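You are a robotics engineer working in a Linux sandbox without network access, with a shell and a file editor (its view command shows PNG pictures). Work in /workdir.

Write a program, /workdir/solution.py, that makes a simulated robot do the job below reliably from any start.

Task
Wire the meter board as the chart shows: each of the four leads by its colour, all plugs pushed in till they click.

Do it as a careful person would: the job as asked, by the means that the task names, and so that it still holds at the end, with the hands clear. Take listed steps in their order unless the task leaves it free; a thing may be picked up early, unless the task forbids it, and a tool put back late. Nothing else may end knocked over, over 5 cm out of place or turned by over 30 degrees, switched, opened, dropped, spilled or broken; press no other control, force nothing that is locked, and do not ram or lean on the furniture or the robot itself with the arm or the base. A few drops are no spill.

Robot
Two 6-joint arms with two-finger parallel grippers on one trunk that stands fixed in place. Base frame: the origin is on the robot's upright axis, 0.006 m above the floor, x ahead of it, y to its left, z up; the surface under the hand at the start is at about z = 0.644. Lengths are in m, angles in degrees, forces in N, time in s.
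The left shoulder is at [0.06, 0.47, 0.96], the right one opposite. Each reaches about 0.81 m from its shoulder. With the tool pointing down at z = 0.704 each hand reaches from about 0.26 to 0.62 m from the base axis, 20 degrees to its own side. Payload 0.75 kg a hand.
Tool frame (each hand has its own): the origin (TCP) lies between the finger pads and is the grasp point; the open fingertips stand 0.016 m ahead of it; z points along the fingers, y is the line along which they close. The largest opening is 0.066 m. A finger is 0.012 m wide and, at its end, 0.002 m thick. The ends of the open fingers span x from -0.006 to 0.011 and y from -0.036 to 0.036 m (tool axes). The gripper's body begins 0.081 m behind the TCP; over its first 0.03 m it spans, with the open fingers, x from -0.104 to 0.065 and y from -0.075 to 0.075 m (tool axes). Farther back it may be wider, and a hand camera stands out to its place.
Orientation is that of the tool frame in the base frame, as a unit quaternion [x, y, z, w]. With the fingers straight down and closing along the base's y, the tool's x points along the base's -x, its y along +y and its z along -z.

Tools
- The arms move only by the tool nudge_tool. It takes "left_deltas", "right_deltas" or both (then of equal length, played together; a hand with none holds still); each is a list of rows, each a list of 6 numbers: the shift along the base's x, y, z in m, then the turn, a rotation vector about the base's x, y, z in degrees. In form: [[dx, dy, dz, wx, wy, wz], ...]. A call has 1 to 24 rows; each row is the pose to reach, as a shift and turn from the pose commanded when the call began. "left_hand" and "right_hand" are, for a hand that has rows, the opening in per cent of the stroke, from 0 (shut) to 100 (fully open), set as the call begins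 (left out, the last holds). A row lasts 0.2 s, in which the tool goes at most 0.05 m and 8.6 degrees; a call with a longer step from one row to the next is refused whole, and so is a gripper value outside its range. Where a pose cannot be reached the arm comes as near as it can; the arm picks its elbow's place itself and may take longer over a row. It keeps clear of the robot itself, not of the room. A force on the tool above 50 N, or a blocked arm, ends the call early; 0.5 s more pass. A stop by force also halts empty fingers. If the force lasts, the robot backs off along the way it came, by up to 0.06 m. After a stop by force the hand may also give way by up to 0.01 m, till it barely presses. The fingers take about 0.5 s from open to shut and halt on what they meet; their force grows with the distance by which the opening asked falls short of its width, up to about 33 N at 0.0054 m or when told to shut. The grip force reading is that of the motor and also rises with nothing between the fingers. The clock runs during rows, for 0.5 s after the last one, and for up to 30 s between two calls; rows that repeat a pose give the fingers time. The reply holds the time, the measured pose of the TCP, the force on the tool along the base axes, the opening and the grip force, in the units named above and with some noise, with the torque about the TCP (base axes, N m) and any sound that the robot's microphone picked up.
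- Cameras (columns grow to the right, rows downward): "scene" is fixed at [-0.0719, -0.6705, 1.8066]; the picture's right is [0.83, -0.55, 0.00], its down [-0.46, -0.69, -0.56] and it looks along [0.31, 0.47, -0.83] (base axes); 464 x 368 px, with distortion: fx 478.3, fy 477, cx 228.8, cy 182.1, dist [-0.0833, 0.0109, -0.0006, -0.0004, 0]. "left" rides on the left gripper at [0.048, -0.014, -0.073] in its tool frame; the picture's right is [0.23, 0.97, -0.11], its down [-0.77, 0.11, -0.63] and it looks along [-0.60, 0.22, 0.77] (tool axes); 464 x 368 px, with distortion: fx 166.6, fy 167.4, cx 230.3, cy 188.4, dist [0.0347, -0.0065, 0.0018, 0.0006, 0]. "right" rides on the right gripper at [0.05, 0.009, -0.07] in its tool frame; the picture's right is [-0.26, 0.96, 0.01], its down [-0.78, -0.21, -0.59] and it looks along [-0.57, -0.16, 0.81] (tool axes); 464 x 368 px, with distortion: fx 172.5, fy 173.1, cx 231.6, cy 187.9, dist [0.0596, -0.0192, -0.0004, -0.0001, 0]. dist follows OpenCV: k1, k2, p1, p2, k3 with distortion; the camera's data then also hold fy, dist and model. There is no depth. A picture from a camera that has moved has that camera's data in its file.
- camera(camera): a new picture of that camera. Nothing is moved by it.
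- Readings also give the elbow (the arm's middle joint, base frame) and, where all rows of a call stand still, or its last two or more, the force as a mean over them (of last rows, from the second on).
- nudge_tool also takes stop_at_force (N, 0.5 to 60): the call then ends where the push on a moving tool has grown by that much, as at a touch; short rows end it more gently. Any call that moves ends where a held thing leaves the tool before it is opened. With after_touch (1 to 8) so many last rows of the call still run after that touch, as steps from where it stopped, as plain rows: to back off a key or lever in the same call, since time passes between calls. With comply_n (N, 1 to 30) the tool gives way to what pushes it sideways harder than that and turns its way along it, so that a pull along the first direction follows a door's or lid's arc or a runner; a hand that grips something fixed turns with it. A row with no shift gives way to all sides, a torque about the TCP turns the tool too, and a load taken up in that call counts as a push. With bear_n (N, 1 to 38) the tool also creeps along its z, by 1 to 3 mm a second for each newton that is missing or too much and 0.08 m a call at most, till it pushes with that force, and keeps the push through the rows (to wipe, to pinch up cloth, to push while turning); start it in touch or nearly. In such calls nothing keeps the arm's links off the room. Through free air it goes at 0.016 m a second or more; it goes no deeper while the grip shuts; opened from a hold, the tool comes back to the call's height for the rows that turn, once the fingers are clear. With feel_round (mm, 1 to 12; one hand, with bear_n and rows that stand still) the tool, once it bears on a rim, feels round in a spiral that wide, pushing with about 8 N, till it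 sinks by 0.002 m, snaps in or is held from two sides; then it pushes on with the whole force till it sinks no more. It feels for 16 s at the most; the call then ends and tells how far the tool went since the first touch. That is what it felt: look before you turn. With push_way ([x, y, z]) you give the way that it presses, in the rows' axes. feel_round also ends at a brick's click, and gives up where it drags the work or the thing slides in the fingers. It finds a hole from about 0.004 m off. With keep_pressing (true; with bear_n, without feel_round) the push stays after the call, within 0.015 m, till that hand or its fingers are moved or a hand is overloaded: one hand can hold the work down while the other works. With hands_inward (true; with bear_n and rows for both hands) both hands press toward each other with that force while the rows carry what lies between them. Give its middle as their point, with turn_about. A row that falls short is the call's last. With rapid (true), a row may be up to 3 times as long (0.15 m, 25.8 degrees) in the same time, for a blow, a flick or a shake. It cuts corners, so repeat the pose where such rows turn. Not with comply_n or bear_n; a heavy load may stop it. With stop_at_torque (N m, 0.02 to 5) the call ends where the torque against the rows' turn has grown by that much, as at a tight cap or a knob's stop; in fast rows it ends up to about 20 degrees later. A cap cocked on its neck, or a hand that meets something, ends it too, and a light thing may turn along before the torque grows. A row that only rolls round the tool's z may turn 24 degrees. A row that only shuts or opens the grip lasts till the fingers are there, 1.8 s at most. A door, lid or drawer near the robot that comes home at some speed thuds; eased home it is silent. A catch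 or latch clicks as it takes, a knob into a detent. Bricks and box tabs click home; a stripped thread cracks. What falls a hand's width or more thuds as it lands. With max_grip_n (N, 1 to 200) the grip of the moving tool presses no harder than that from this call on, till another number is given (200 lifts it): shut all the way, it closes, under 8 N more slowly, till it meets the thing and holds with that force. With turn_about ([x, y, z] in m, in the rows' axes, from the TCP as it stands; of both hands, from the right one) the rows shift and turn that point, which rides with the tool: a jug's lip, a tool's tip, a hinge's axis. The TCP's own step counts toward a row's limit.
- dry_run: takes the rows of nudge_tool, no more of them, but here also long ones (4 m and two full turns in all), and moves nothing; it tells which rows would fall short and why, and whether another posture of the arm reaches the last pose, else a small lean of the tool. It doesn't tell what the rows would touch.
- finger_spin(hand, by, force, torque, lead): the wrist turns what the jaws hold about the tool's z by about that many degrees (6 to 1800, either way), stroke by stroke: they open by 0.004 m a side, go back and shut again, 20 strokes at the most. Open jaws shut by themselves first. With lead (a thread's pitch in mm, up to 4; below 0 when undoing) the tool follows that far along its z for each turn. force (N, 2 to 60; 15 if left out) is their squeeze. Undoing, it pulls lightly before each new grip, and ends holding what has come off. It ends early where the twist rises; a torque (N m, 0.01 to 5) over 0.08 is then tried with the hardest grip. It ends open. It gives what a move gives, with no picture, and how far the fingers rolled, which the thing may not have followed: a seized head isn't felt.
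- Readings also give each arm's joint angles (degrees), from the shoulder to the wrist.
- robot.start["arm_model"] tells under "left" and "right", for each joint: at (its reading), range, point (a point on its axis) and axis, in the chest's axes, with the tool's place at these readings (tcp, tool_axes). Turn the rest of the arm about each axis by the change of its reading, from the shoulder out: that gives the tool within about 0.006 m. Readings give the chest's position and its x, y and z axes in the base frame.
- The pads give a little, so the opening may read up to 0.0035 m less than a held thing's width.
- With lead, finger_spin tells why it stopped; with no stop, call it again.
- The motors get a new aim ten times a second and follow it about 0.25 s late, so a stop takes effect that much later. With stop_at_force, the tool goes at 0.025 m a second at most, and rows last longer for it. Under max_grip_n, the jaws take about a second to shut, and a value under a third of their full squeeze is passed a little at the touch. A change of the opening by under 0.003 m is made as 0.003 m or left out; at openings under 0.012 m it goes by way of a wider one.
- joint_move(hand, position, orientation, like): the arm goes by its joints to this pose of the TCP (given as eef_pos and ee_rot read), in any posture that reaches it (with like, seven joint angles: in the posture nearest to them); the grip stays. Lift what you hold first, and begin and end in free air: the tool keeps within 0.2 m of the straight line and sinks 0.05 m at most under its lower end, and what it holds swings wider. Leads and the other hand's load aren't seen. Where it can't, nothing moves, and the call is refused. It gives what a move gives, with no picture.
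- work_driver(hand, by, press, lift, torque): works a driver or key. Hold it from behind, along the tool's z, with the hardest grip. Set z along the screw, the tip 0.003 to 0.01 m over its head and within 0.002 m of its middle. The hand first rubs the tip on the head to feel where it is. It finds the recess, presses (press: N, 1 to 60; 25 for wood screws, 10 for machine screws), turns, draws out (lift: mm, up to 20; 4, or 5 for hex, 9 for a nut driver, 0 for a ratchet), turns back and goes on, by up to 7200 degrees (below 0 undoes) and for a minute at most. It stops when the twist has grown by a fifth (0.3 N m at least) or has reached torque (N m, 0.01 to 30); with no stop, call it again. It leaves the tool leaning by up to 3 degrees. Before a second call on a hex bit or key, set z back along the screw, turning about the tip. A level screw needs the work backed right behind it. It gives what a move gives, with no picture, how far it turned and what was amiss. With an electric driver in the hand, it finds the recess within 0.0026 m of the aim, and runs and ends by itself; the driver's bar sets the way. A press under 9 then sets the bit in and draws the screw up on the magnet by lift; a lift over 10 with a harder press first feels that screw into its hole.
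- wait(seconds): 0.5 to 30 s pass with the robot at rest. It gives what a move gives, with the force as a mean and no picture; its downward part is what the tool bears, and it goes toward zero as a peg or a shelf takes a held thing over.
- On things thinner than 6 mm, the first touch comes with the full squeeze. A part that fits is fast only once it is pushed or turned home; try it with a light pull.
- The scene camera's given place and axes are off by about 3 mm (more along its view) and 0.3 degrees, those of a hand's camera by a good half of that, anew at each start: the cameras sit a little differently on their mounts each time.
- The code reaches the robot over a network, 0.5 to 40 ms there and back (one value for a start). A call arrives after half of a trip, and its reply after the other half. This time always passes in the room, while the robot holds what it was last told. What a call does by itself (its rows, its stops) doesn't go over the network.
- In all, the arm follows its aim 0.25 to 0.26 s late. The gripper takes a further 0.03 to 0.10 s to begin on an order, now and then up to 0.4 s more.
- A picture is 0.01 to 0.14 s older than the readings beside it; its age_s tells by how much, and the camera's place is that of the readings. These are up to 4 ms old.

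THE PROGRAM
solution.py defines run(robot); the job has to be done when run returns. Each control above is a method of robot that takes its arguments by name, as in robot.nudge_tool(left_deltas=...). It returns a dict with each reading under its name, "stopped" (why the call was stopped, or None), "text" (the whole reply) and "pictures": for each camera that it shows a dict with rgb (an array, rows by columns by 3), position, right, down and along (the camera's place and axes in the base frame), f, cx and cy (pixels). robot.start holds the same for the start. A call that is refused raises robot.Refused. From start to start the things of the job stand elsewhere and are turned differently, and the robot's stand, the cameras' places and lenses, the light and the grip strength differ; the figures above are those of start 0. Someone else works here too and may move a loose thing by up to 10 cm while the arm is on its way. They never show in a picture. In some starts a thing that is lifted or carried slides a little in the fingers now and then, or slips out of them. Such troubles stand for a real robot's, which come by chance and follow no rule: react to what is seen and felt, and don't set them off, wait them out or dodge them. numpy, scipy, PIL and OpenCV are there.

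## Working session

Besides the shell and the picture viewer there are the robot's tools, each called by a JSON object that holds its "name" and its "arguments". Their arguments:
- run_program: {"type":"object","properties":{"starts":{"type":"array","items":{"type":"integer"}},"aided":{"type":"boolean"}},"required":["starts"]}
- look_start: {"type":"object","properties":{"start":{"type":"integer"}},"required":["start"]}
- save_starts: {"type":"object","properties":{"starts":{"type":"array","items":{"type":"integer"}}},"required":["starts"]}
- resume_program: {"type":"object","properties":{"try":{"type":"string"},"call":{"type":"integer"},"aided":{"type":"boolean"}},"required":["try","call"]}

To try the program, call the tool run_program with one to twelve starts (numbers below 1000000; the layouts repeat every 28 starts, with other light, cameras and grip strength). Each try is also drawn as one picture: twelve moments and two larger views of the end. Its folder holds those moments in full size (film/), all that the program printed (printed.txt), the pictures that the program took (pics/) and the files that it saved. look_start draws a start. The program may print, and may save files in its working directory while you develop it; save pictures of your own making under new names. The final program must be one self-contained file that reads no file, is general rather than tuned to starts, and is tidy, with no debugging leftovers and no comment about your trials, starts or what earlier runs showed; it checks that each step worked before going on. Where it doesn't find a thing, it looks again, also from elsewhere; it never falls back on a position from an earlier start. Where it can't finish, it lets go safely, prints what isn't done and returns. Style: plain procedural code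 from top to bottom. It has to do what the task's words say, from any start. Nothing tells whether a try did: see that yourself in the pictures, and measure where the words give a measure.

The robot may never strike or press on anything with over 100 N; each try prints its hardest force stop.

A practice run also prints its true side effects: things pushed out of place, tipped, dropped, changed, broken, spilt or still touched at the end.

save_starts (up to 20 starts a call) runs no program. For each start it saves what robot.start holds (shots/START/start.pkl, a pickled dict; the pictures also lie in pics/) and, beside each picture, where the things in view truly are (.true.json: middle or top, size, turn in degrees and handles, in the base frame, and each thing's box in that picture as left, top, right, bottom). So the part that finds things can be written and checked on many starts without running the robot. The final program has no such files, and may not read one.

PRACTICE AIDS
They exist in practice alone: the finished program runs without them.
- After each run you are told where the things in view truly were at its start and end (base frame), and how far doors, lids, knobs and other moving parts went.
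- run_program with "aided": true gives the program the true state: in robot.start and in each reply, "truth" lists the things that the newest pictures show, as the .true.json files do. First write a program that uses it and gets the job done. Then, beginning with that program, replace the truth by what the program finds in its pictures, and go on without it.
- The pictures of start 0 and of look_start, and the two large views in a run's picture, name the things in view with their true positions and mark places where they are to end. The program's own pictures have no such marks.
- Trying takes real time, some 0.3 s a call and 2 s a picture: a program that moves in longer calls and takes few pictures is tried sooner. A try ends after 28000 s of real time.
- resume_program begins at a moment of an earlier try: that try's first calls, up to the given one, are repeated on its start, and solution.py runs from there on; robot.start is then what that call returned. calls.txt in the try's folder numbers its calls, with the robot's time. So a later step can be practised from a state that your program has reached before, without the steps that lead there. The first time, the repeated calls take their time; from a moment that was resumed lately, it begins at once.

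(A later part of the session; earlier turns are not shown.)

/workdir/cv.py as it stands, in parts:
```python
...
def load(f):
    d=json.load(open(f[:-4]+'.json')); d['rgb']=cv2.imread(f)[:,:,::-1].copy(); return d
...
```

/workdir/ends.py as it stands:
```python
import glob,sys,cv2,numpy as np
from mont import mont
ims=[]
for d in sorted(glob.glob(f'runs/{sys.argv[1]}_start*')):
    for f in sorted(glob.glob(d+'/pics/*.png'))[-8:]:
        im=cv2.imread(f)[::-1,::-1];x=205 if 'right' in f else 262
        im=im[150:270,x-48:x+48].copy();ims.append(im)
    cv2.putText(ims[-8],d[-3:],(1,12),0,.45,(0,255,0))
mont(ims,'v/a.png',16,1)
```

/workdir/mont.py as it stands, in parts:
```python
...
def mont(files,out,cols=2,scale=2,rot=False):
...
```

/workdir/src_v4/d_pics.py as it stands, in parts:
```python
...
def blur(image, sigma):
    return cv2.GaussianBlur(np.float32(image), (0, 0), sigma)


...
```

{"name": "run_program", "arguments": {"starts": [987655,500002,123457,31338,777778,250251,64001,9002,404040,868686]}}

```text
start 987655: the program ran to its end; ended at 455 s after 444 calls; force stops 0; side effects: none; picture: runs/027_start987655/film.png
truly, at the start (base frame, m): yellow patch lead middle [0.266, 0.325, 0.735]; yellow network plug middle [0.371, 0.401, 0.739], turned -66.0 degrees; yellow network plug middle [0.356, 0.281, 0.739], turned -97.0 degrees; blue patch lead middle [0.339, 0.155, 0.735]; blue network plug middle [0.393, 0.123, 0.739], turned -139.0 degrees; blue network plug middle [0.449, 0.113, 0.739], turned -140.0 degrees; red patch lead middle [0.312, 0.045, 0.735]; red power plug middle [0.432, -0.012, 0.739], turned -133.0 degrees; red power plug middle [0.272, -0.068, 0.739], turned -170.0 degrees; purple patch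 lead middle [0.334, -0.277, 0.735]; purple usb plug middle [0.433, -0.219, 0.738], turned -88.0 degrees; purple small usb plug middle [0.432, -0.327, 0.738], turned -87.0 degrees
truly, at the end (base frame, m): yellow patch lead middle [0.392, 0.248, 0.752]; yellow network plug middle [0.493, 0.294, 0.773], turned -95.0 degrees; yellow network plug middle [0.486, 0.204, 0.771], turned -95.0 degrees; blue patch lead middle [0.396, 0.075, 0.765]; blue network plug middle [0.469, -0.014, 0.773], turned -95.0 degrees; blue network plug middle [0.482, 0.157, 0.771], turned -94.0 degrees; red patch lead middle [0.363, -0.115, 0.753]; red power plug middle [0.462, -0.061, 0.773], turned -95.0 degrees; red power plug middle [0.454, -0.184, 0.773], turned -95.0 degrees; purple patch lead middle [0.348, -0.265, 0.753]; purple usb plug middle [0.45, -0.226, 0.773], turned -95.0 degrees; purple small usb plug middle [0.439, -0.321, 0.773], turned -95.0 degrees; food tin middle [0.363, 0.589, 0.787], turned -153.0 degrees
All four leads are plugged in.

start 500002: the program ran to its end; ended at 365 s after 378 calls; force stops 0; side effects: none; picture: runs/027_start500002/film.png
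truly, at the start (base frame, m): yellow patch lead middle [0.299, 0.332, 0.724]; yellow network plug middle [0.431, 0.302, 0.728], turned -111.0 degrees; yellow network plug middle [0.351, 0.245, 0.728], turned -115.0 degrees; blue patch lead middle [0.33, 0.126, 0.724]; blue network plug middle [0.466, 0.135, 0.728], turned -103.0 degrees; blue network plug middle [0.402, 0.047, 0.728], turned -104.0 degrees; red patch lead middle [0.296, -0.107, 0.724]; red power plug middle [0.392, -0.085, 0.728], turned -111.0 degrees; red power plug middle [0.413, -0.16, 0.728], turned -89.0 degrees; purple patch lead middle [0.342, -0.379, 0.724]; purple usb plug middle [0.425, -0.289, 0.727], turned -65.0 degrees; purple small usb plug middle [0.462, -0.397, 0.727], turned -78.0 degrees
truly, at the end (base frame, m): yellow patch lead middle [0.439, 0.271, 0.741]; yellow network plug middle [0.552, 0.302, 0.759], turned -96.0 degrees; yellow network plug middle [0.54, 0.205, 0.762], turned -96.0 degrees; blue patch lead middle [0.422, 0.072, 0.741]; blue network plug middle [0.534, 0.153, 0.762], turned -96.0 degrees; blue network plug middle [0.513, -0.032, 0.76], turned -97.0 degrees; red patch lead middle [0.394, -0.134, 0.741]; red power plug middle [0.505, -0.084, 0.76], turned -96.0 degrees; red power plug middle [0.49, -0.218, 0.76], turned -97.0 degrees; purple patch lead middle [0.374, -0.304, 0.742]; purple usb plug middle [0.484, -0.264, 0.76], turned -96.0 degrees; purple small usb plug middle [0.473, -0.367, 0.76], turned -96.0 degrees; food carton middle [0.609, 0.53, 0.797], turned -109.0 degrees; food carton middle [0.693, -0.491, 0.819], turned 114.0 degrees
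All four leads are plugged in.

start 123457: the program ran to its end; ended at 474 s after 449 calls; force stops 0; side effects: none; picture: runs/027_start123457/film.png
truly, at the start (base frame, m): yellow patch lead middle [0.325, 0.29, 0.75]; yellow network plug middle [0.463, 0.282, 0.754], turned -101.0 degrees; yellow network plug middle [0.371, 0.23, 0.754], turned -118.0 degrees; blue patch lead middle [0.275, 0.101, 0.753]; blue network plug middle [0.375, 0.126, 0.754], turned -105.0 degrees; blue network plug middle [0.365, 0.089, 0.755], turned -46.0 degrees; red patch lead middle [0.298, 0.019, 0.751]; red power plug middle [0.402, 0.034, 0.754], turned -104.0 degrees; red power plug middle [0.386, -0.054, 0.754], turned -111.0 degrees; purple patch lead middle [0.365, -0.217, 0.75]; purple usb plug middle [0.455, -0.289, 0.753], turned -125.0 degrees; purple small usb plug middle [0.37, -0.315, 0.753], turned -151.0 degrees
truly, at the end (base frame, m): yellow patch lead middle [0.397, 0.243, 0.767]; yellow network plug middle [0.489, 0.307, 0.788], turned -86.0 degrees; yellow network plug middle [0.495, 0.217, 0.787], turned -87.0 degrees; blue patch lead middle [0.414, 0.065, 0.766]; blue network plug middle [0.497, 0.168, 0.786], turned -85.0 degrees; blue network plug middle [0.509, -0.003, 0.788], turned -86.0 degrees; red patch lead middle [0.42, -0.113, 0.765]; red power plug middle [0.509, -0.05, 0.788], turned -88.0 degrees; red power plug middle [0.518, -0.174, 0.788], turned -87.0 degrees; purple patch lead middle [0.425, -0.262, 0.768]; purple usb plug middle [0.52, -0.217, 0.787], turned -86.0 degrees; purple small usb plug middle [0.523, -0.312, 0.786], turned -87.0 degrees
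All four leads are plugged in.

start 31338: the program ran to its end; ended at 379 s after 399 calls; force stops 0; side effects: none; picture: runs/027_start31338/film.png
truly, at the start (base frame, m): yellow patch lead middle [0.297, 0.33, 0.724]; yellow network plug middle [0.432, 0.302, 0.728], turned -109.0 degrees; yellow network plug middle [0.349, 0.247, 0.728], turned -109.0 degrees; blue patch lead middle [0.33, 0.125, 0.724]; blue network plug middle [0.466, 0.135, 0.728], turned -103.0 degrees; blue network plug middle [0.402, 0.047, 0.728], turned -102.0 degrees; red patch lead middle [0.296, -0.107, 0.724]; red power plug middle [0.391, -0.086, 0.728], turned -114.0 degrees; red power plug middle [0.413, -0.16, 0.728], turned -87.0 degrees; purple patch lead middle [0.342, -0.379, 0.724]; purple usb plug middle [0.425, -0.289, 0.727], turned -65.0 degrees; purple small usb plug middle [0.461, -0.397, 0.727], turned -78.0 degrees; wiring chart middle [0.808, -0.157, 0.853], turned -97.0 degrees
truly, at the end (base frame, m): yellow patch lead middle [0.439, 0.272, 0.741]; yellow network plug middle [0.552, 0.302, 0.759], turned -97.0 degrees; yellow network plug middle [0.54, 0.205, 0.762], turned -97.0 degrees; blue patch lead middle [0.423, 0.072, 0.741]; blue network plug middle [0.535, 0.153, 0.762], turned -96.0 degrees; blue network plug middle [0.513, -0.033, 0.76], turned -97.0 degrees; red patch lead middle [0.394, -0.134, 0.74]; red power plug middle [0.505, -0.084, 0.76], turned -96.0 degrees; red power plug middle [0.489, -0.218, 0.759], turned -97.0 degrees; purple patch lead middle [0.374, -0.303, 0.741]; purple usb plug middle [0.484, -0.264, 0.759], turned -96.0 degrees; purple small usb plug middle [0.473, -0.367, 0.76], turned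 -97.0 degrees; food carton middle [0.606, 0.53, 0.797], turned -109.0 degrees; food carton middle [0.693, -0.491, 0.819], turned 114.0 degrees
All four leads are plugged in.

start 777778: the program ran to its end; ended at 398 s after 383 calls; force stops 0; side effects: none; picture: runs/027_start777778/film.png
truly, at the start (base frame, m): yellow patch lead middle [0.287, 0.149, 0.709]; yellow network plug middle [0.312, 0.25, 0.711], turned -32.0 degrees; yellow network plug middle [0.365, 0.217, 0.712], turned -33.0 degrees; blue patch lead middle [0.364, 0.112, 0.707]; blue network plug middle [0.473, 0.093, 0.711], turned -111.0 degrees; blue network plug middle [0.439, 0.069, 0.711], turned -97.0 degrees; red patch lead middle [0.357, -0.062, 0.707]; red power plug middle [0.374, 0.04, 0.711], turned -39.0 degrees; red power plug middle [0.451, -0.009, 0.711], turned -21.0 degrees; purple patch lead middle [0.318, -0.145, 0.709]; purple usb plug middle [0.413, -0.163, 0.71], turned -164.0 degrees; purple small usb plug middle [0.345, -0.259, 0.71], turned -121.0 degrees
truly, at the end (base frame, m): yellow patch lead middle [0.43, 0.238, 0.724]; yellow network plug middle [0.528, 0.281, 0.743], turned -91.0 degrees; yellow network plug middle [0.524, 0.193, 0.742], turned -91.0 degrees; blue patch lead middle [0.429, 0.068, 0.723]; blue network plug middle [0.522, 0.147, 0.742], turned -91.0 degrees; blue network plug middle [0.518, -0.018, 0.742], turned -93.0 degrees; red patch lead middle [0.42, -0.115, 0.724]; red power plug middle [0.514, -0.064, 0.743], turned -92.0 degrees; red power plug middle [0.51, -0.184, 0.743], turned -92.0 degrees; purple patch lead middle [0.413, -0.264, 0.722]; purple usb plug middle [0.509, -0.225, 0.742], turned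 -92.0 degrees; purple small usb plug middle [0.504, -0.318, 0.74], turned -92.0 degrees; food carton middle [0.513, 0.516, 0.791], turned 31.0 degrees
All four leads are plugged in.

start 250251: the program ran to its end; ended at 409 s after 399 calls; force stops 0; side effects: none; picture: runs/027_start250251/film.png
truly, at the start (base frame, m): yellow patch lead middle [0.379, 0.231, 0.723]; yellow network plug middle [0.462, 0.337, 0.727], turned -61.0 degrees; yellow network plug middle [0.506, 0.198, 0.727], turned -73.0 degrees; blue patch lead middle [0.378, 0.109, 0.723]; blue network plug middle [0.479, 0.038, 0.727], turned -85.0 degrees; blue network plug middle [0.405, 0.025, 0.727], turned -140.0 degrees; red patch lead middle [0.408, -0.164, 0.723]; red power plug middle [0.464, -0.043, 0.727], turned -48.0 degrees; red power plug middle [0.52, -0.143, 0.727], turned -47.0 degrees; purple patch lead middle [0.34, -0.263, 0.723]; purple usb plug middle [0.484, -0.283, 0.726], turned -129.0 degrees; purple small usb plug middle [0.376, -0.354, 0.726], turned -131.0 degrees
truly, at the end (base frame, m): yellow patch lead middle [0.415, 0.236, 0.74]; yellow network plug middle [0.525, 0.283, 0.758], turned -90.0 degrees; yellow network plug middle [0.526, 0.182, 0.761], turned -90.0 degrees; blue patch lead middle [0.427, 0.046, 0.738]; blue network plug middle [0.525, 0.129, 0.761], turned -88.0 degrees; blue network plug middle [0.526, -0.059, 0.759], turned -92.0 degrees; red patch lead middle [0.419, -0.181, 0.739]; red power plug middle [0.525, -0.112, 0.758], turned -90.0 degrees; red power plug middle [0.526, -0.249, 0.759], turned -90.0 degrees; purple patch lead middle [0.423, -0.369, 0.74]; purple usb plug middle [0.526, -0.296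, 0.758], turned -90.0 degrees; purple small usb plug middle [0.525, -0.401, 0.762], turned -90.0 degrees; food carton middle [0.475, 0.567, 0.813], turned -61.0 degrees
All four leads are plugged in.

start 64001: the program ran to its end; ended at 371 s after 376 calls; force stops 0; side effects: none; picture: runs/027_start64001/film.png
truly, at the start (base frame, m): yellow patch lead middle [0.339, 0.321, 0.744]; yellow network plug middle [0.428, 0.361, 0.748], turned -112.0 degrees; yellow network plug middle [0.444, 0.291, 0.748], turned -75.0 degrees; blue patch lead middle [0.352, 0.107, 0.744]; blue network plug middle [0.4, 0.205, 0.748], turned -50.0 degrees; blue network plug middle [0.455, 0.141, 0.748], turned -50.0 degrees; red patch lead middle [0.314, 0.092, 0.745]; red power plug middle [0.395, 0.143, 0.748], turned -113.0 degrees; red power plug middle [0.419, 0.015, 0.748], turned -110.0 degrees; purple patch lead middle [0.387, -0.178, 0.744]; purple usb plug middle [0.406, -0.055, 0.747], turned -24.0 degrees; purple small usb plug middle [0.478, -0.147, 0.747], turned -27.0 degrees
truly, at the end (base frame, m): yellow patch lead middle [0.389, 0.339, 0.762]; yellow network plug middle [0.482, 0.397, 0.783], turned -84.0 degrees; yellow network plug middle [0.49, 0.309, 0.78], turned -84.0 degrees; blue patch lead middle [0.412, 0.169, 0.762]; blue network plug middle [0.495, 0.262, 0.78], turned -84.0 degrees; blue network plug middle [0.512, 0.095, 0.783], turned -84.0 degrees; red patch lead middle [0.427, -0.027, 0.764]; red power plug middle [0.515, 0.047, 0.783], turned -84.0 degrees; red power plug middle [0.527, -0.073, 0.783], turned -84.0 degrees; purple patch lead middle [0.443, -0.171, 0.762]; purple usb plug middle [0.53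, -0.116, 0.783], turned -84.0 degrees; purple small usb plug middle [0.543, -0.208, 0.78], turned -83.0 degrees
All four leads are plugged in.

start 9002: the program ran to its end; ended at 374 s after 371 calls; force stops 0; side effects: none; picture: runs/027_start9002/film.png
truly, at the start (base frame, m): yellow patch lead middle [0.37, 0.296, 0.831]; yellow network plug middle [0.431, 0.354, 0.835], turned -79.0 degrees; yellow network plug middle [0.483, 0.36, 0.835], turned -58.0 degrees; blue patch lead middle [0.318, 0.137, 0.83]; blue network plug middle [0.402, 0.155, 0.835], turned -137.0 degrees; blue network plug middle [0.44, 0.083, 0.835], turned -97.0 degrees; red patch lead middle [0.296, -0.013, 0.83]; red power plug middle [0.414, 0.045, 0.834], turned -84.0 degrees; red power plug middle [0.379, -0.12, 0.834], turned -126.0 degrees; purple patch lead middle [0.409, -0.314, 0.83]; purple usb plug middle [0.494, -0.296, 0.833], turned -113.0 degrees; purple small usb plug middle [0.533, -0.34, 0.833], turned -81.0 degrees
truly, at the end (base frame, m): yellow patch lead middle [0.422, 0.277, 0.85]; yellow network plug middle [0.525, 0.339, 0.873], turned -86.0 degrees; yellow network plug middle [0.532, 0.241, 0.87], turned -86.0 degrees; blue patch lead middle [0.441, 0.086, 0.849]; blue network plug middle [0.535, 0.189, 0.87], turned -87.0 degrees; blue network plug middle [0.547, 0.004, 0.872], turned -86.0 degrees; red patch lead middle [0.449, -0.123, 0.849]; red power plug middle [0.549, -0.048, 0.872], turned -86.0 degrees; red power plug middle [0.558, -0.183, 0.872], turned -86.0 degrees; purple patch lead middle [0.457, -0.286, 0.849]; purple usb plug middle [0.561, -0.229, 0.872], turned -86.0 degrees; purple small usb plug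 middle [0.564, -0.333, 0.867], turned -86.0 degrees
All four leads are plugged in.

start 404040: the program ran to its end; ended at 407 s after 412 calls; force stops 0; side effects: none; picture: runs/027_start404040/film.png
truly, at the start (base frame, m): yellow patch lead middle [0.286, 0.21, 0.647]; yellow network plug middle [0.354, 0.255, 0.651], turned -90.0 degrees; yellow network plug middle [0.402, 0.228, 0.651], turned -68.0 degrees; blue patch lead middle [0.309, 0.04, 0.647]; blue network plug middle [0.385, 0.108, 0.651], turned -67.0 degrees; blue network plug middle [0.405, 0.059, 0.651], turned -83.0 degrees; red patch lead middle [0.29, -0.008, 0.649]; red power plug middle [0.395, -0.033, 0.65], turned -150.0 degrees; red power plug middle [0.341, -0.083, 0.65], turned -107.0 degrees; purple patch lead middle [0.29, -0.355, 0.647]; purple usb plug middle [0.341, -0.238, 0.649], turned -31.0 degrees; purple small usb plug middle [0.386, -0.359, 0.65], turned -47.0 degrees; wiring chart middle [0.703, -0.194, 0.766], turned -94.0 degrees
truly, at the end (base frame, m): yellow patch lead middle [0.373, 0.162, 0.662]; yellow network plug middle [0.471, 0.204, 0.679], turned -91.0 degrees; yellow network plug middle [0.469, 0.116, 0.681], turned -92.0 degrees; blue patch lead middle [0.378, -0.026, 0.663]; blue network plug middle [0.467, 0.069, 0.681], turned -90.0 degrees; blue network plug middle [0.462, -0.097, 0.679], turned -92.0 degrees; red patch lead middle [0.364, -0.209, 0.662]; red power plug middle [0.458, -0.142, 0.679], turned -92.0 degrees; red power plug middle [0.455, -0.263, 0.679], turned -92.0 degrees; purple patch lead middle [0.359, -0.345, 0.662]; purple usb plug middle [0.454, -0.304, 0.679], turned -92.0 degrees; purple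 small usb plug middle [0.452, -0.397, 0.681], turned -91.0 degrees
All four leads are plugged in.

start 868686: the program ran to its end; ended at 370 s after 382 calls; force stops 0; side effects: none; picture: runs/027_start868686/film.png
truly, at the start (base frame, m): yellow patch lead middle [0.372, 0.296, 0.831]; yellow network plug middle [0.435, 0.361, 0.835], turned -74.0 degrees; yellow network plug middle [0.481, 0.359, 0.835], turned -57.0 degrees; blue patch lead middle [0.318, 0.137, 0.83]; blue network plug middle [0.405, 0.156, 0.835], turned -133.0 degrees; blue network plug middle [0.44, 0.083, 0.835], turned -97.0 degrees; red patch lead middle [0.296, -0.013, 0.83]; red power plug middle [0.415, 0.045, 0.834], turned -85.0 degrees; red power plug middle [0.38, -0.12, 0.834], turned -125.0 degrees; purple patch lead middle [0.409, -0.315, 0.83]; purple usb plug middle [0.497, -0.295, 0.833], turned -111.0 degrees; purple small usb plug middle [0.532, -0.34, 0.833], turned -82.0 degrees
truly, at the end (base frame, m): yellow patch lead middle [0.422, 0.277, 0.851]; yellow network plug middle [0.525, 0.339, 0.873], turned -86.0 degrees; yellow network plug middle [0.532, 0.241, 0.87], turned -86.0 degrees; blue patch lead middle [0.441, 0.086, 0.85]; blue network plug middle [0.535, 0.189, 0.87], turned -87.0 degrees; blue network plug middle [0.548, 0.004, 0.873], turned -86.0 degrees; red patch lead middle [0.449, -0.121, 0.851]; red power plug middle [0.549, -0.048, 0.872], turned -87.0 degrees; red power plug middle [0.557, -0.183, 0.873], turned -87.0 degrees; purple patch lead middle [0.457, -0.286, 0.849]; purple usb plug middle [0.561, -0.229, 0.873], turned -86.0 degrees; purple small usb plug middle [0.564, -0.333, 0.867], turned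 -86.0 degrees
All four leads are plugged in.
```

```bash
cd /workdir && python3 ends.py 027 && ls runs/027_start987655 runs/027_start987655/film && ls runs/027_start987655/pics | head -30; cat mont.py
```

```text
runs/027_start987655:
calls.txt
film
film.png
pics
printed.txt
solution.py

runs/027_start987655/film:
00_0s.png
01_24s.png
02_47s.png
03_66s.png
04_100s.png
05_128s.png
06_158s.png
07_198s.png
08_250s.png
09_298s.png
10_371s.png
11_455s.png
000_left.json
000_left.png
000_right.json
000_right.png
000_scene.json
000_scene.png
006_left.json
006_left.png
009_left.json
009_left.png
012_left.json
012_left.png
016_left.json
016_left.png
019_left.json
019_left.png
023_right.json
023_right.png
026_right.json
026_right.png
029_right.json
029_right.png
033_right.json
033_right.png
036_right.json
036_right.png
042_left.json
042_left.png
046_left.json
046_left.png
import sys,cv2,numpy as np
def mont(files,out,cols=2,scale=2,rot=False):
    ims=[]
    for f in files:
        im=cv2.imread(f) if isinstance(f,str) else f
        if rot: im=im[::-1,::-1]
        ims.append(cv2.resize(im,None,fx=scale,fy=scale,interpolation=cv2.INTER_CUBIC))
    h=max(i.shape[0] for i in ims);w=max(i.shape[1] for i in ims)
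    rows=(len(ims)+cols-1)//cols
    M=np.zeros((rows*h,cols*w,3),np.uint8)
    for k,i in enumerate(ims): M[k//cols*h:k//cols*h+i.shape[0],k%cols*w:k%cols*w+i.shape[1]]=i
    cv2.imwrite(out,M)
if __name__=='__main__':
    mont(sys.argv[4:],sys.argv[1],int(sys.argv[2]),float(sys.argv[3]))
```

View /workdir/v/a.png

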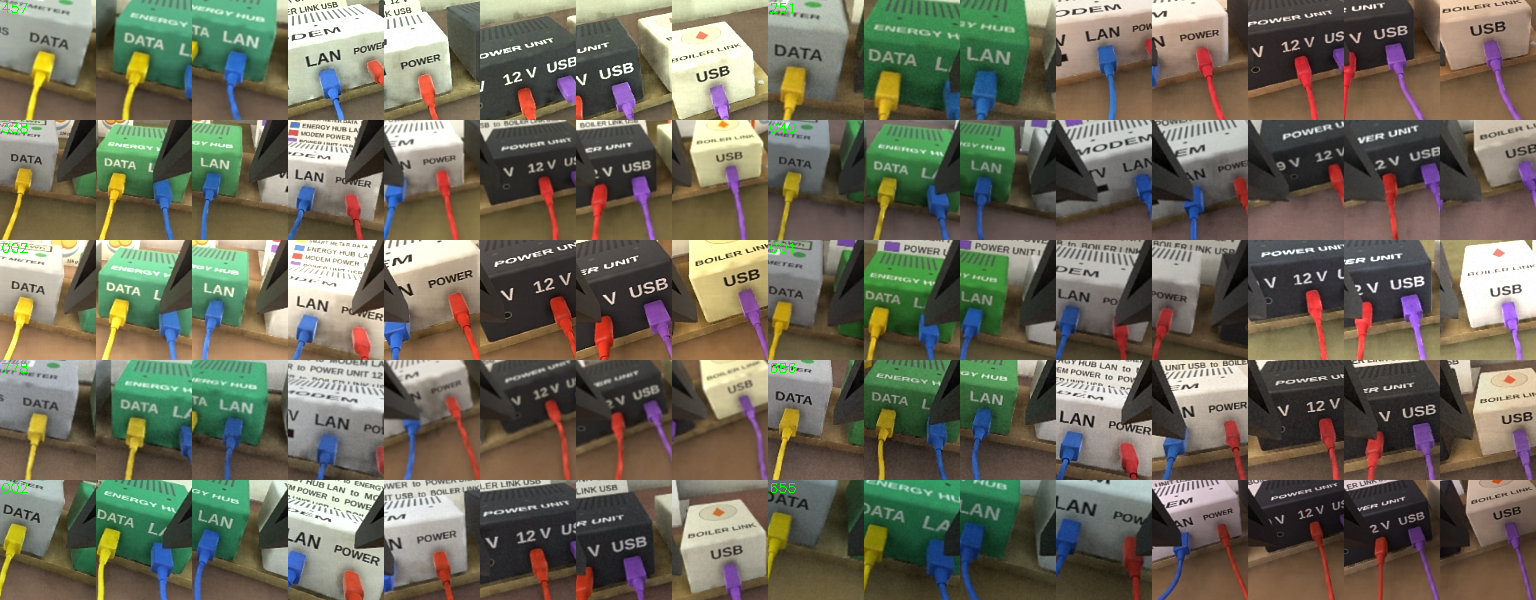

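View /workdir/runs/027_start987655/film.png

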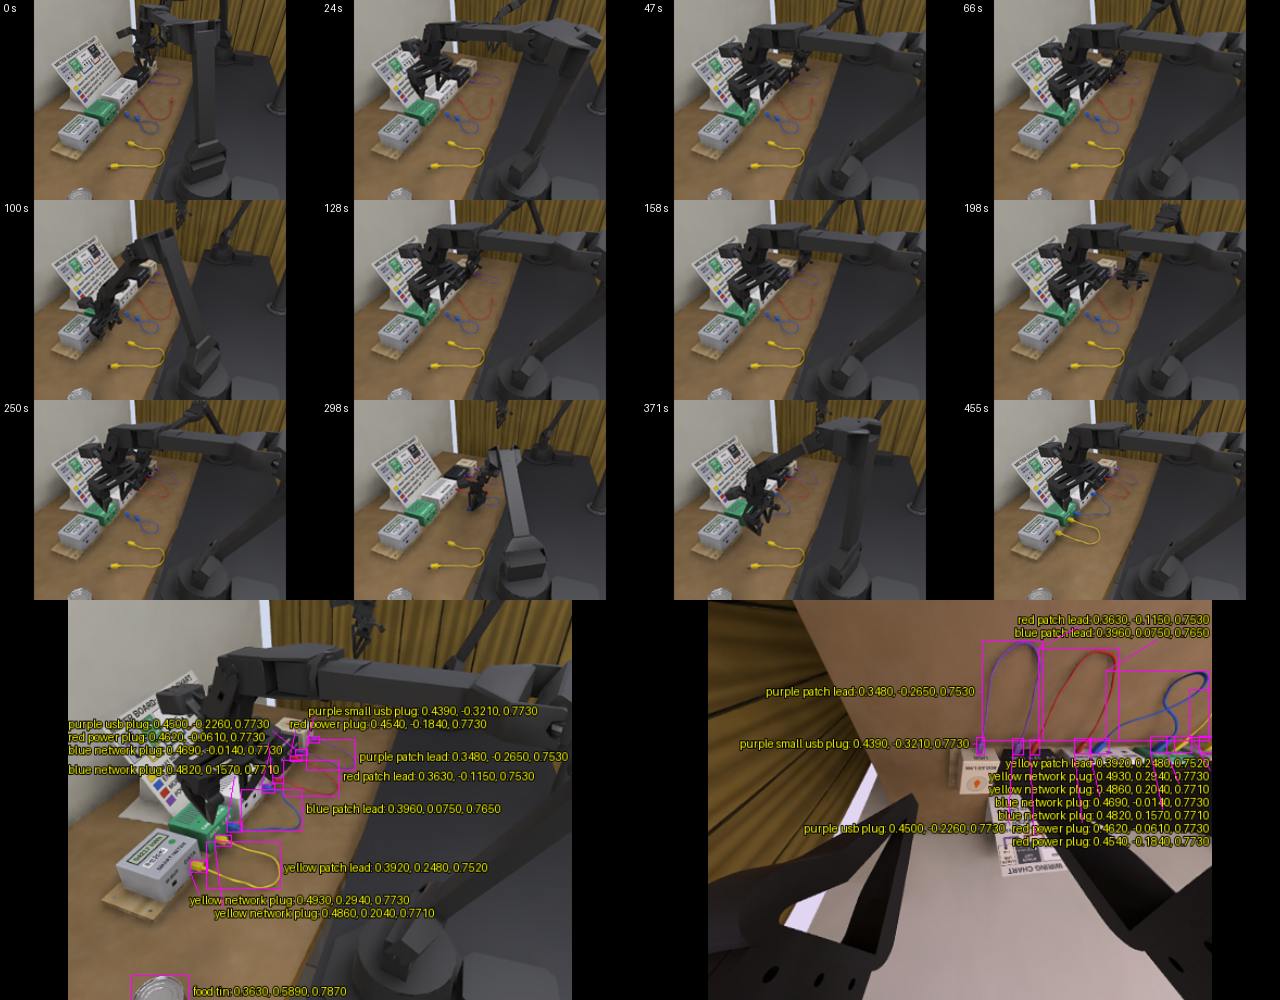

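```bash
cd /workdir && cat > chv.py <<'E'
import glob,cv2,numpy as np,json
from mont import mont
ims=[]
for d in sorted(glob.glob('runs/027_start*')):
    best=[]
    for f in sorted(glob.glob(d+'/pics/*.png')):
        if 'scene' in f: continue
        j=json.load(open(f[:-3]+'json'))
        if j['along'][0]<0.55: continue
        im=cv2.imread(f)[::-1,::-1]
        g=cv2.GaussianBlur(cv2.cvtColor(im,cv2.COLOR_BGR2GRAY),(0,0),.7)
        bh=cv2.morphologyEx(g,cv2.MORPH_BLACKHAT,np.ones((7,7)))
        s=cv2.blur((bh>0.18*g.astype(float)+6).astype(np.float32),(170,70))[:140]
        y,x=np.unravel_index(s.argmax(),s.shape)
        x=np.clip(x,125,339);y=np.clip(y,60,300)
        best.append((s.max(),f,im[y-60:y+60,x-125:x+125].copy()))
    best.sort(key=lambda b:-b[0])
    im=best[0][2];cv2.putText(im,d.split('start')[1],(1,115),0,.35,(0,255,0));ims.append(im)
mont(ims,'v/b.png',3,2)
E
python3 chv.py; cat runs/027_start987655/calls.txt | sed -n 120,135p | cut -c1-260; cat pu.py
```

```text
120 116.4 s nudge_tool
121 117.8 s nudge_tool
122 117.9 s dry_run
123 119.2 s nudge_tool
124 120.4 s nudge_tool
125 120.4 s camera
126 121.8 s nudge_tool
127 122.8 s nudge_tool
128 123.6 s nudge_tool
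129 124.3 s nudge_tool
130 125.1 s nudge_tool
131 125.8 s nudge_tool
132 126.5 s nudge_tool
133 127.9 s nudge_tool
134 129.7 s nudge_tool
135 129.7 s dry_run
from lib import *
# one line per touch that did not click: truth of the plug relative to its final place (in, left, up), believed depth
W=load_run(sys.argv[1]);ax=level_axes(W['board']['yaw']);cur=[]
def plugs(i,c): return [t for t in W['log'][i-1][2].get('truth',[]) if c in t['name'] and 'plug' in t['name']]
def flush():
    if len(cur)>4:
        i=cur[0][0];tcp=np.array(W['log'][i-1][2][hand+'_eef_pos']);s=''
        F=[t['centre'] for j in range(len(W['log'])-40,len(W['log'])) if not isinstance(W['log'][j-1][2],str) for t in plugs(j,col)];fin=np.array(min(F,key=lambda c:np.linalg.norm(c-tcp)))
        for j,f,d,fx in cur:
            T=plugs(j,col);t=min(T,key=lambda t:np.linalg.norm(t['centre']-tcp));o=(t['centre']-fin)@ax*1000
            s+=' %.0f/%.0f:%.1f(%.0f)'%(f,-fx,d,o[0])
        print(i,col,hand[0],ok,'lat',o[1:].round(),'tilt',t['tilt']-90,'|',s)
for l in W['out']:
    m=re.match(r'\[(\d+)\] +push (\S+) \[ *(\S+) .*\] \[ *(\S+) .*\] (True|False)',l)
    if m: cur.append((int(m[1]),float(m[2]),float(m[3]),float(m[4])));ok=m[5]
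    elif '>>' not in l: flush();cur=[]
    m=re.match(r'\[(\d+)\] PLAN (\w+).*(left|right)',l)
    if m: col,hand=m[2],m[3]
```

View /workdir/v/b.png

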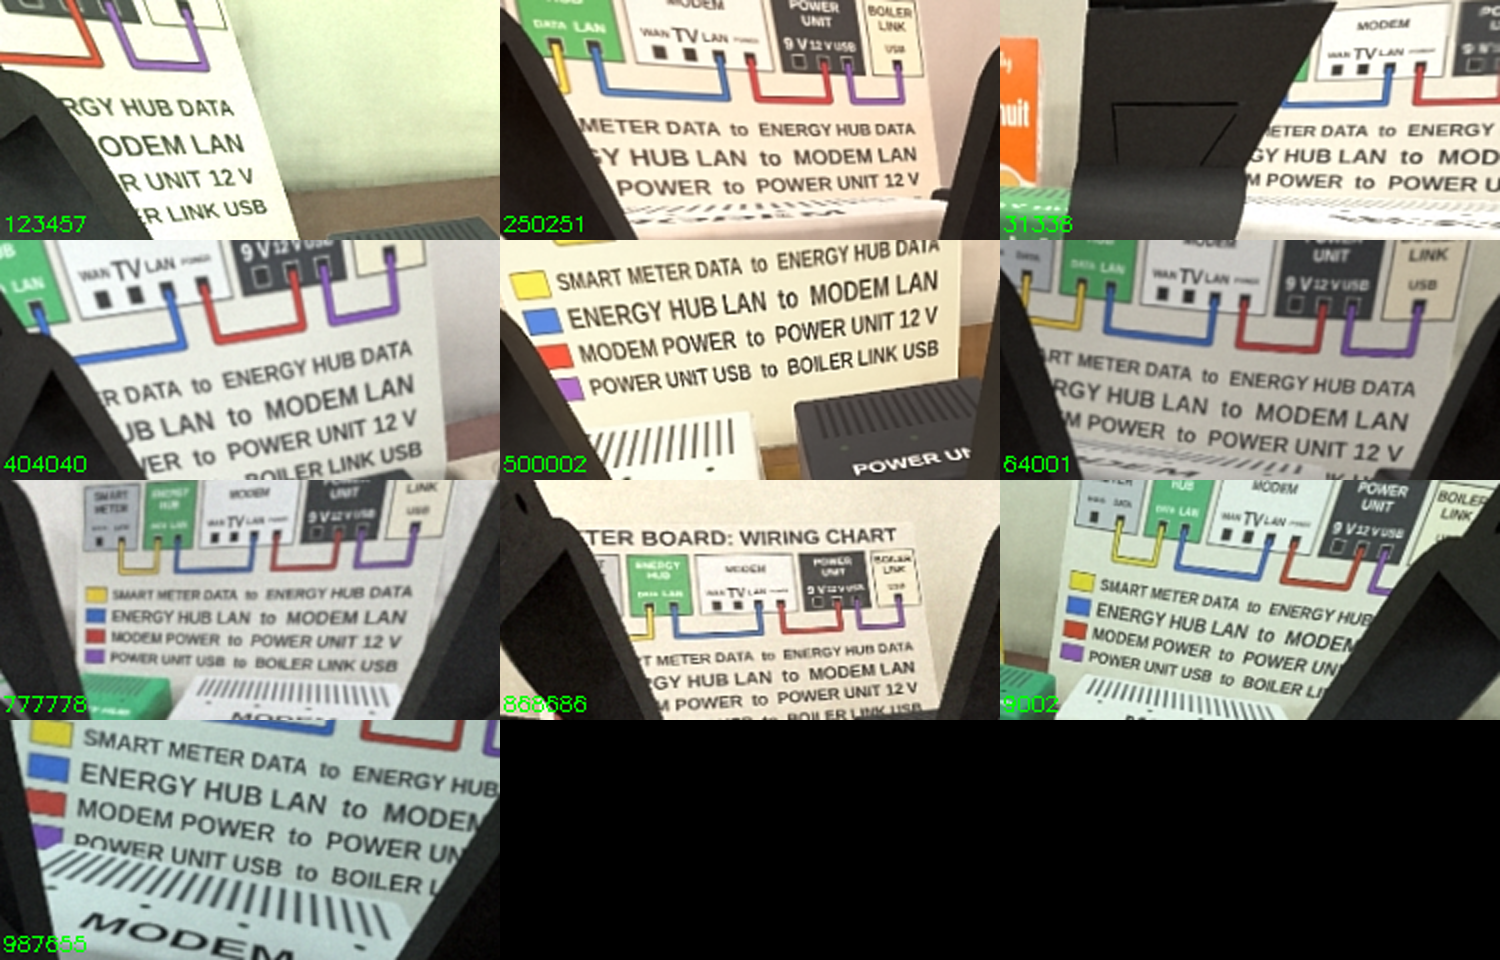

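```bash
cd /workdir && python3 - <<'E'
import glob,cv2
from mont import mont
ims=[]
for d in sorted(glob.glob('runs/027_start*')):
    im=cv2.imread(sorted(glob.glob(d+'/film/*.png'))[-1]);cv2.putText(im,d.split('start')[1],(3,18),0,.6,(0,255,0),2);ims.append(im)
mont(ims,'v/c.png',4,.85)
E
cmp solution.py runs/027_start9002/solution.py && echo same; grep -nE '#D|\bP\(|open\(|truth|pickle|imwrite|imread' solution.py; grep -n 'print(' solution.py; wc -l solution.py
```

```text
same
1562:        print("The meter board was not found.")
1566:    print("Not plugged in: " + ", ".join(missing) if missing else "All four leads are plugged in.")
1566 solution.py
```

View /workdir/v/c.png

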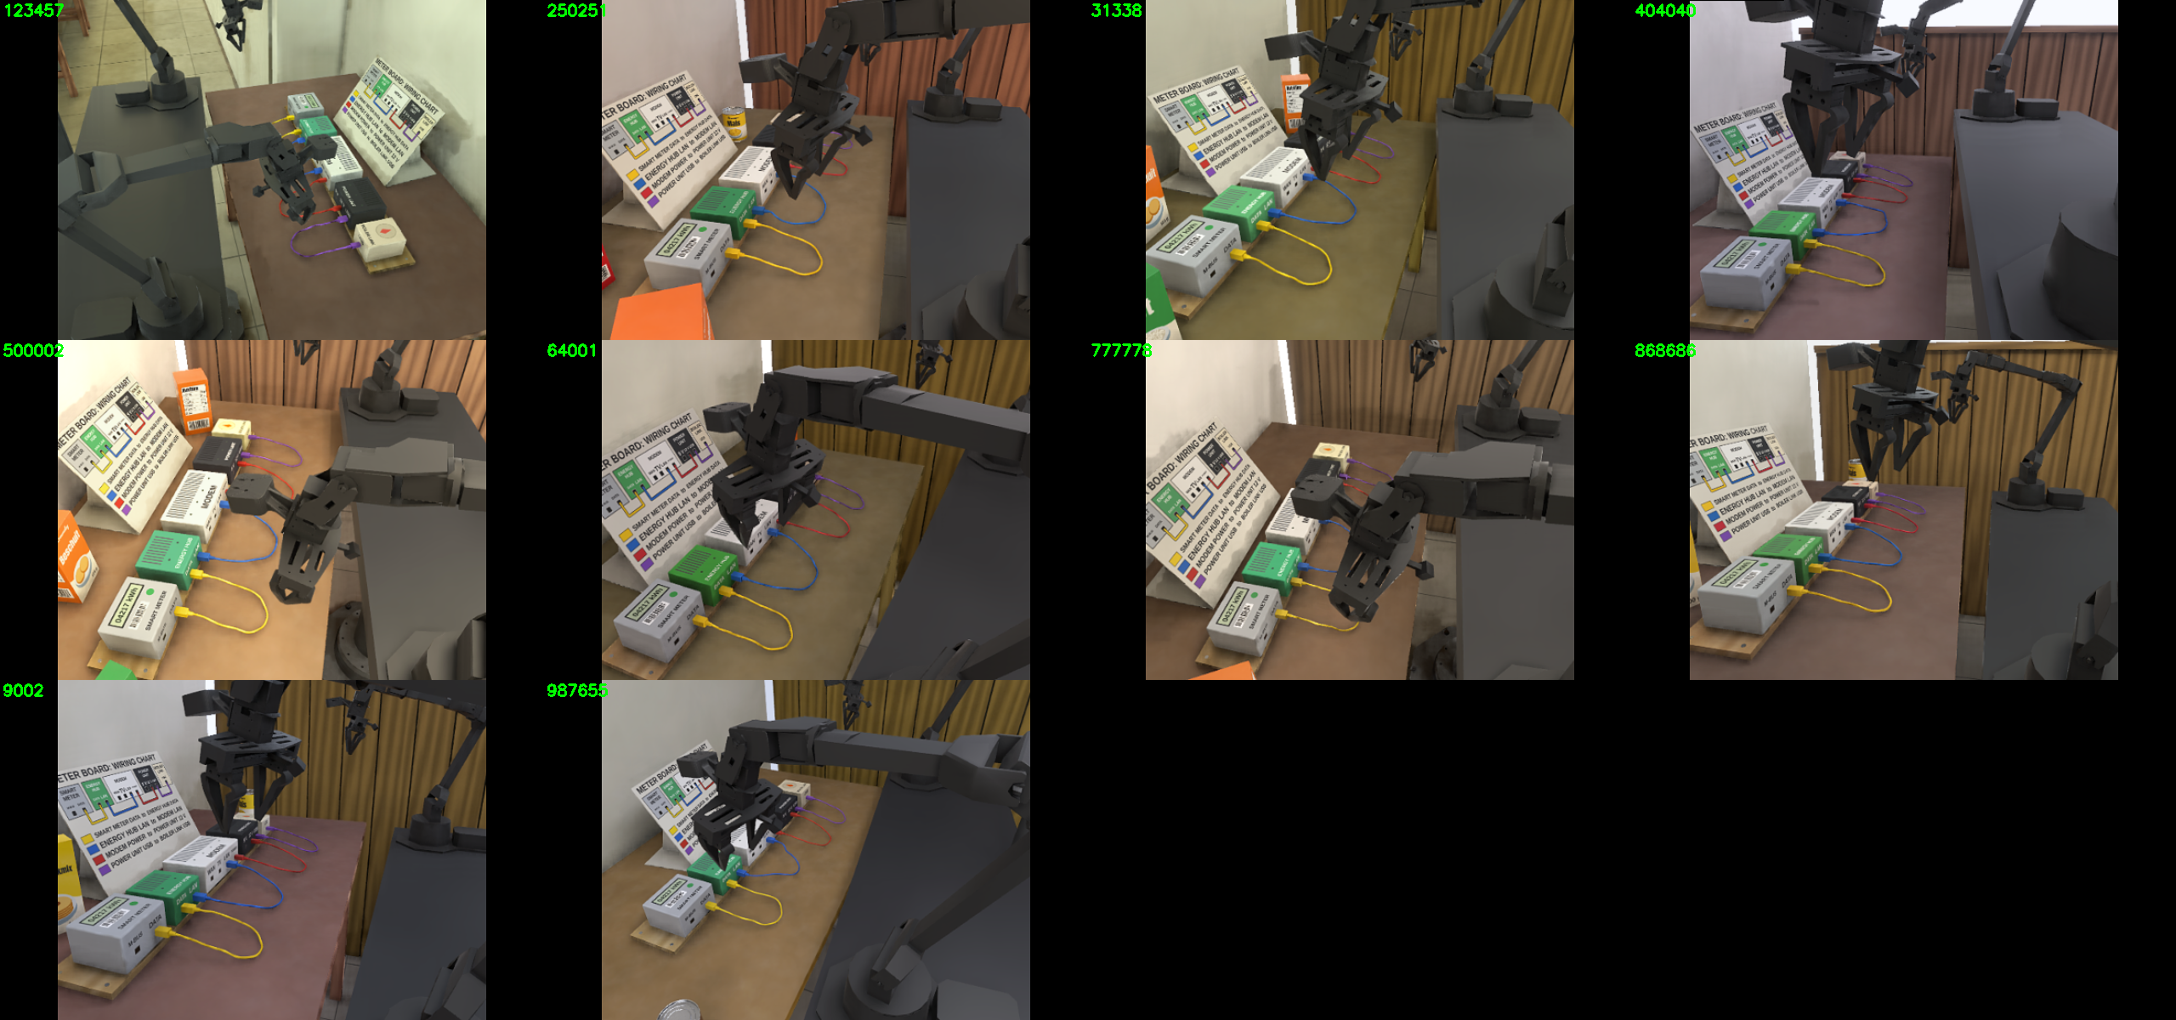

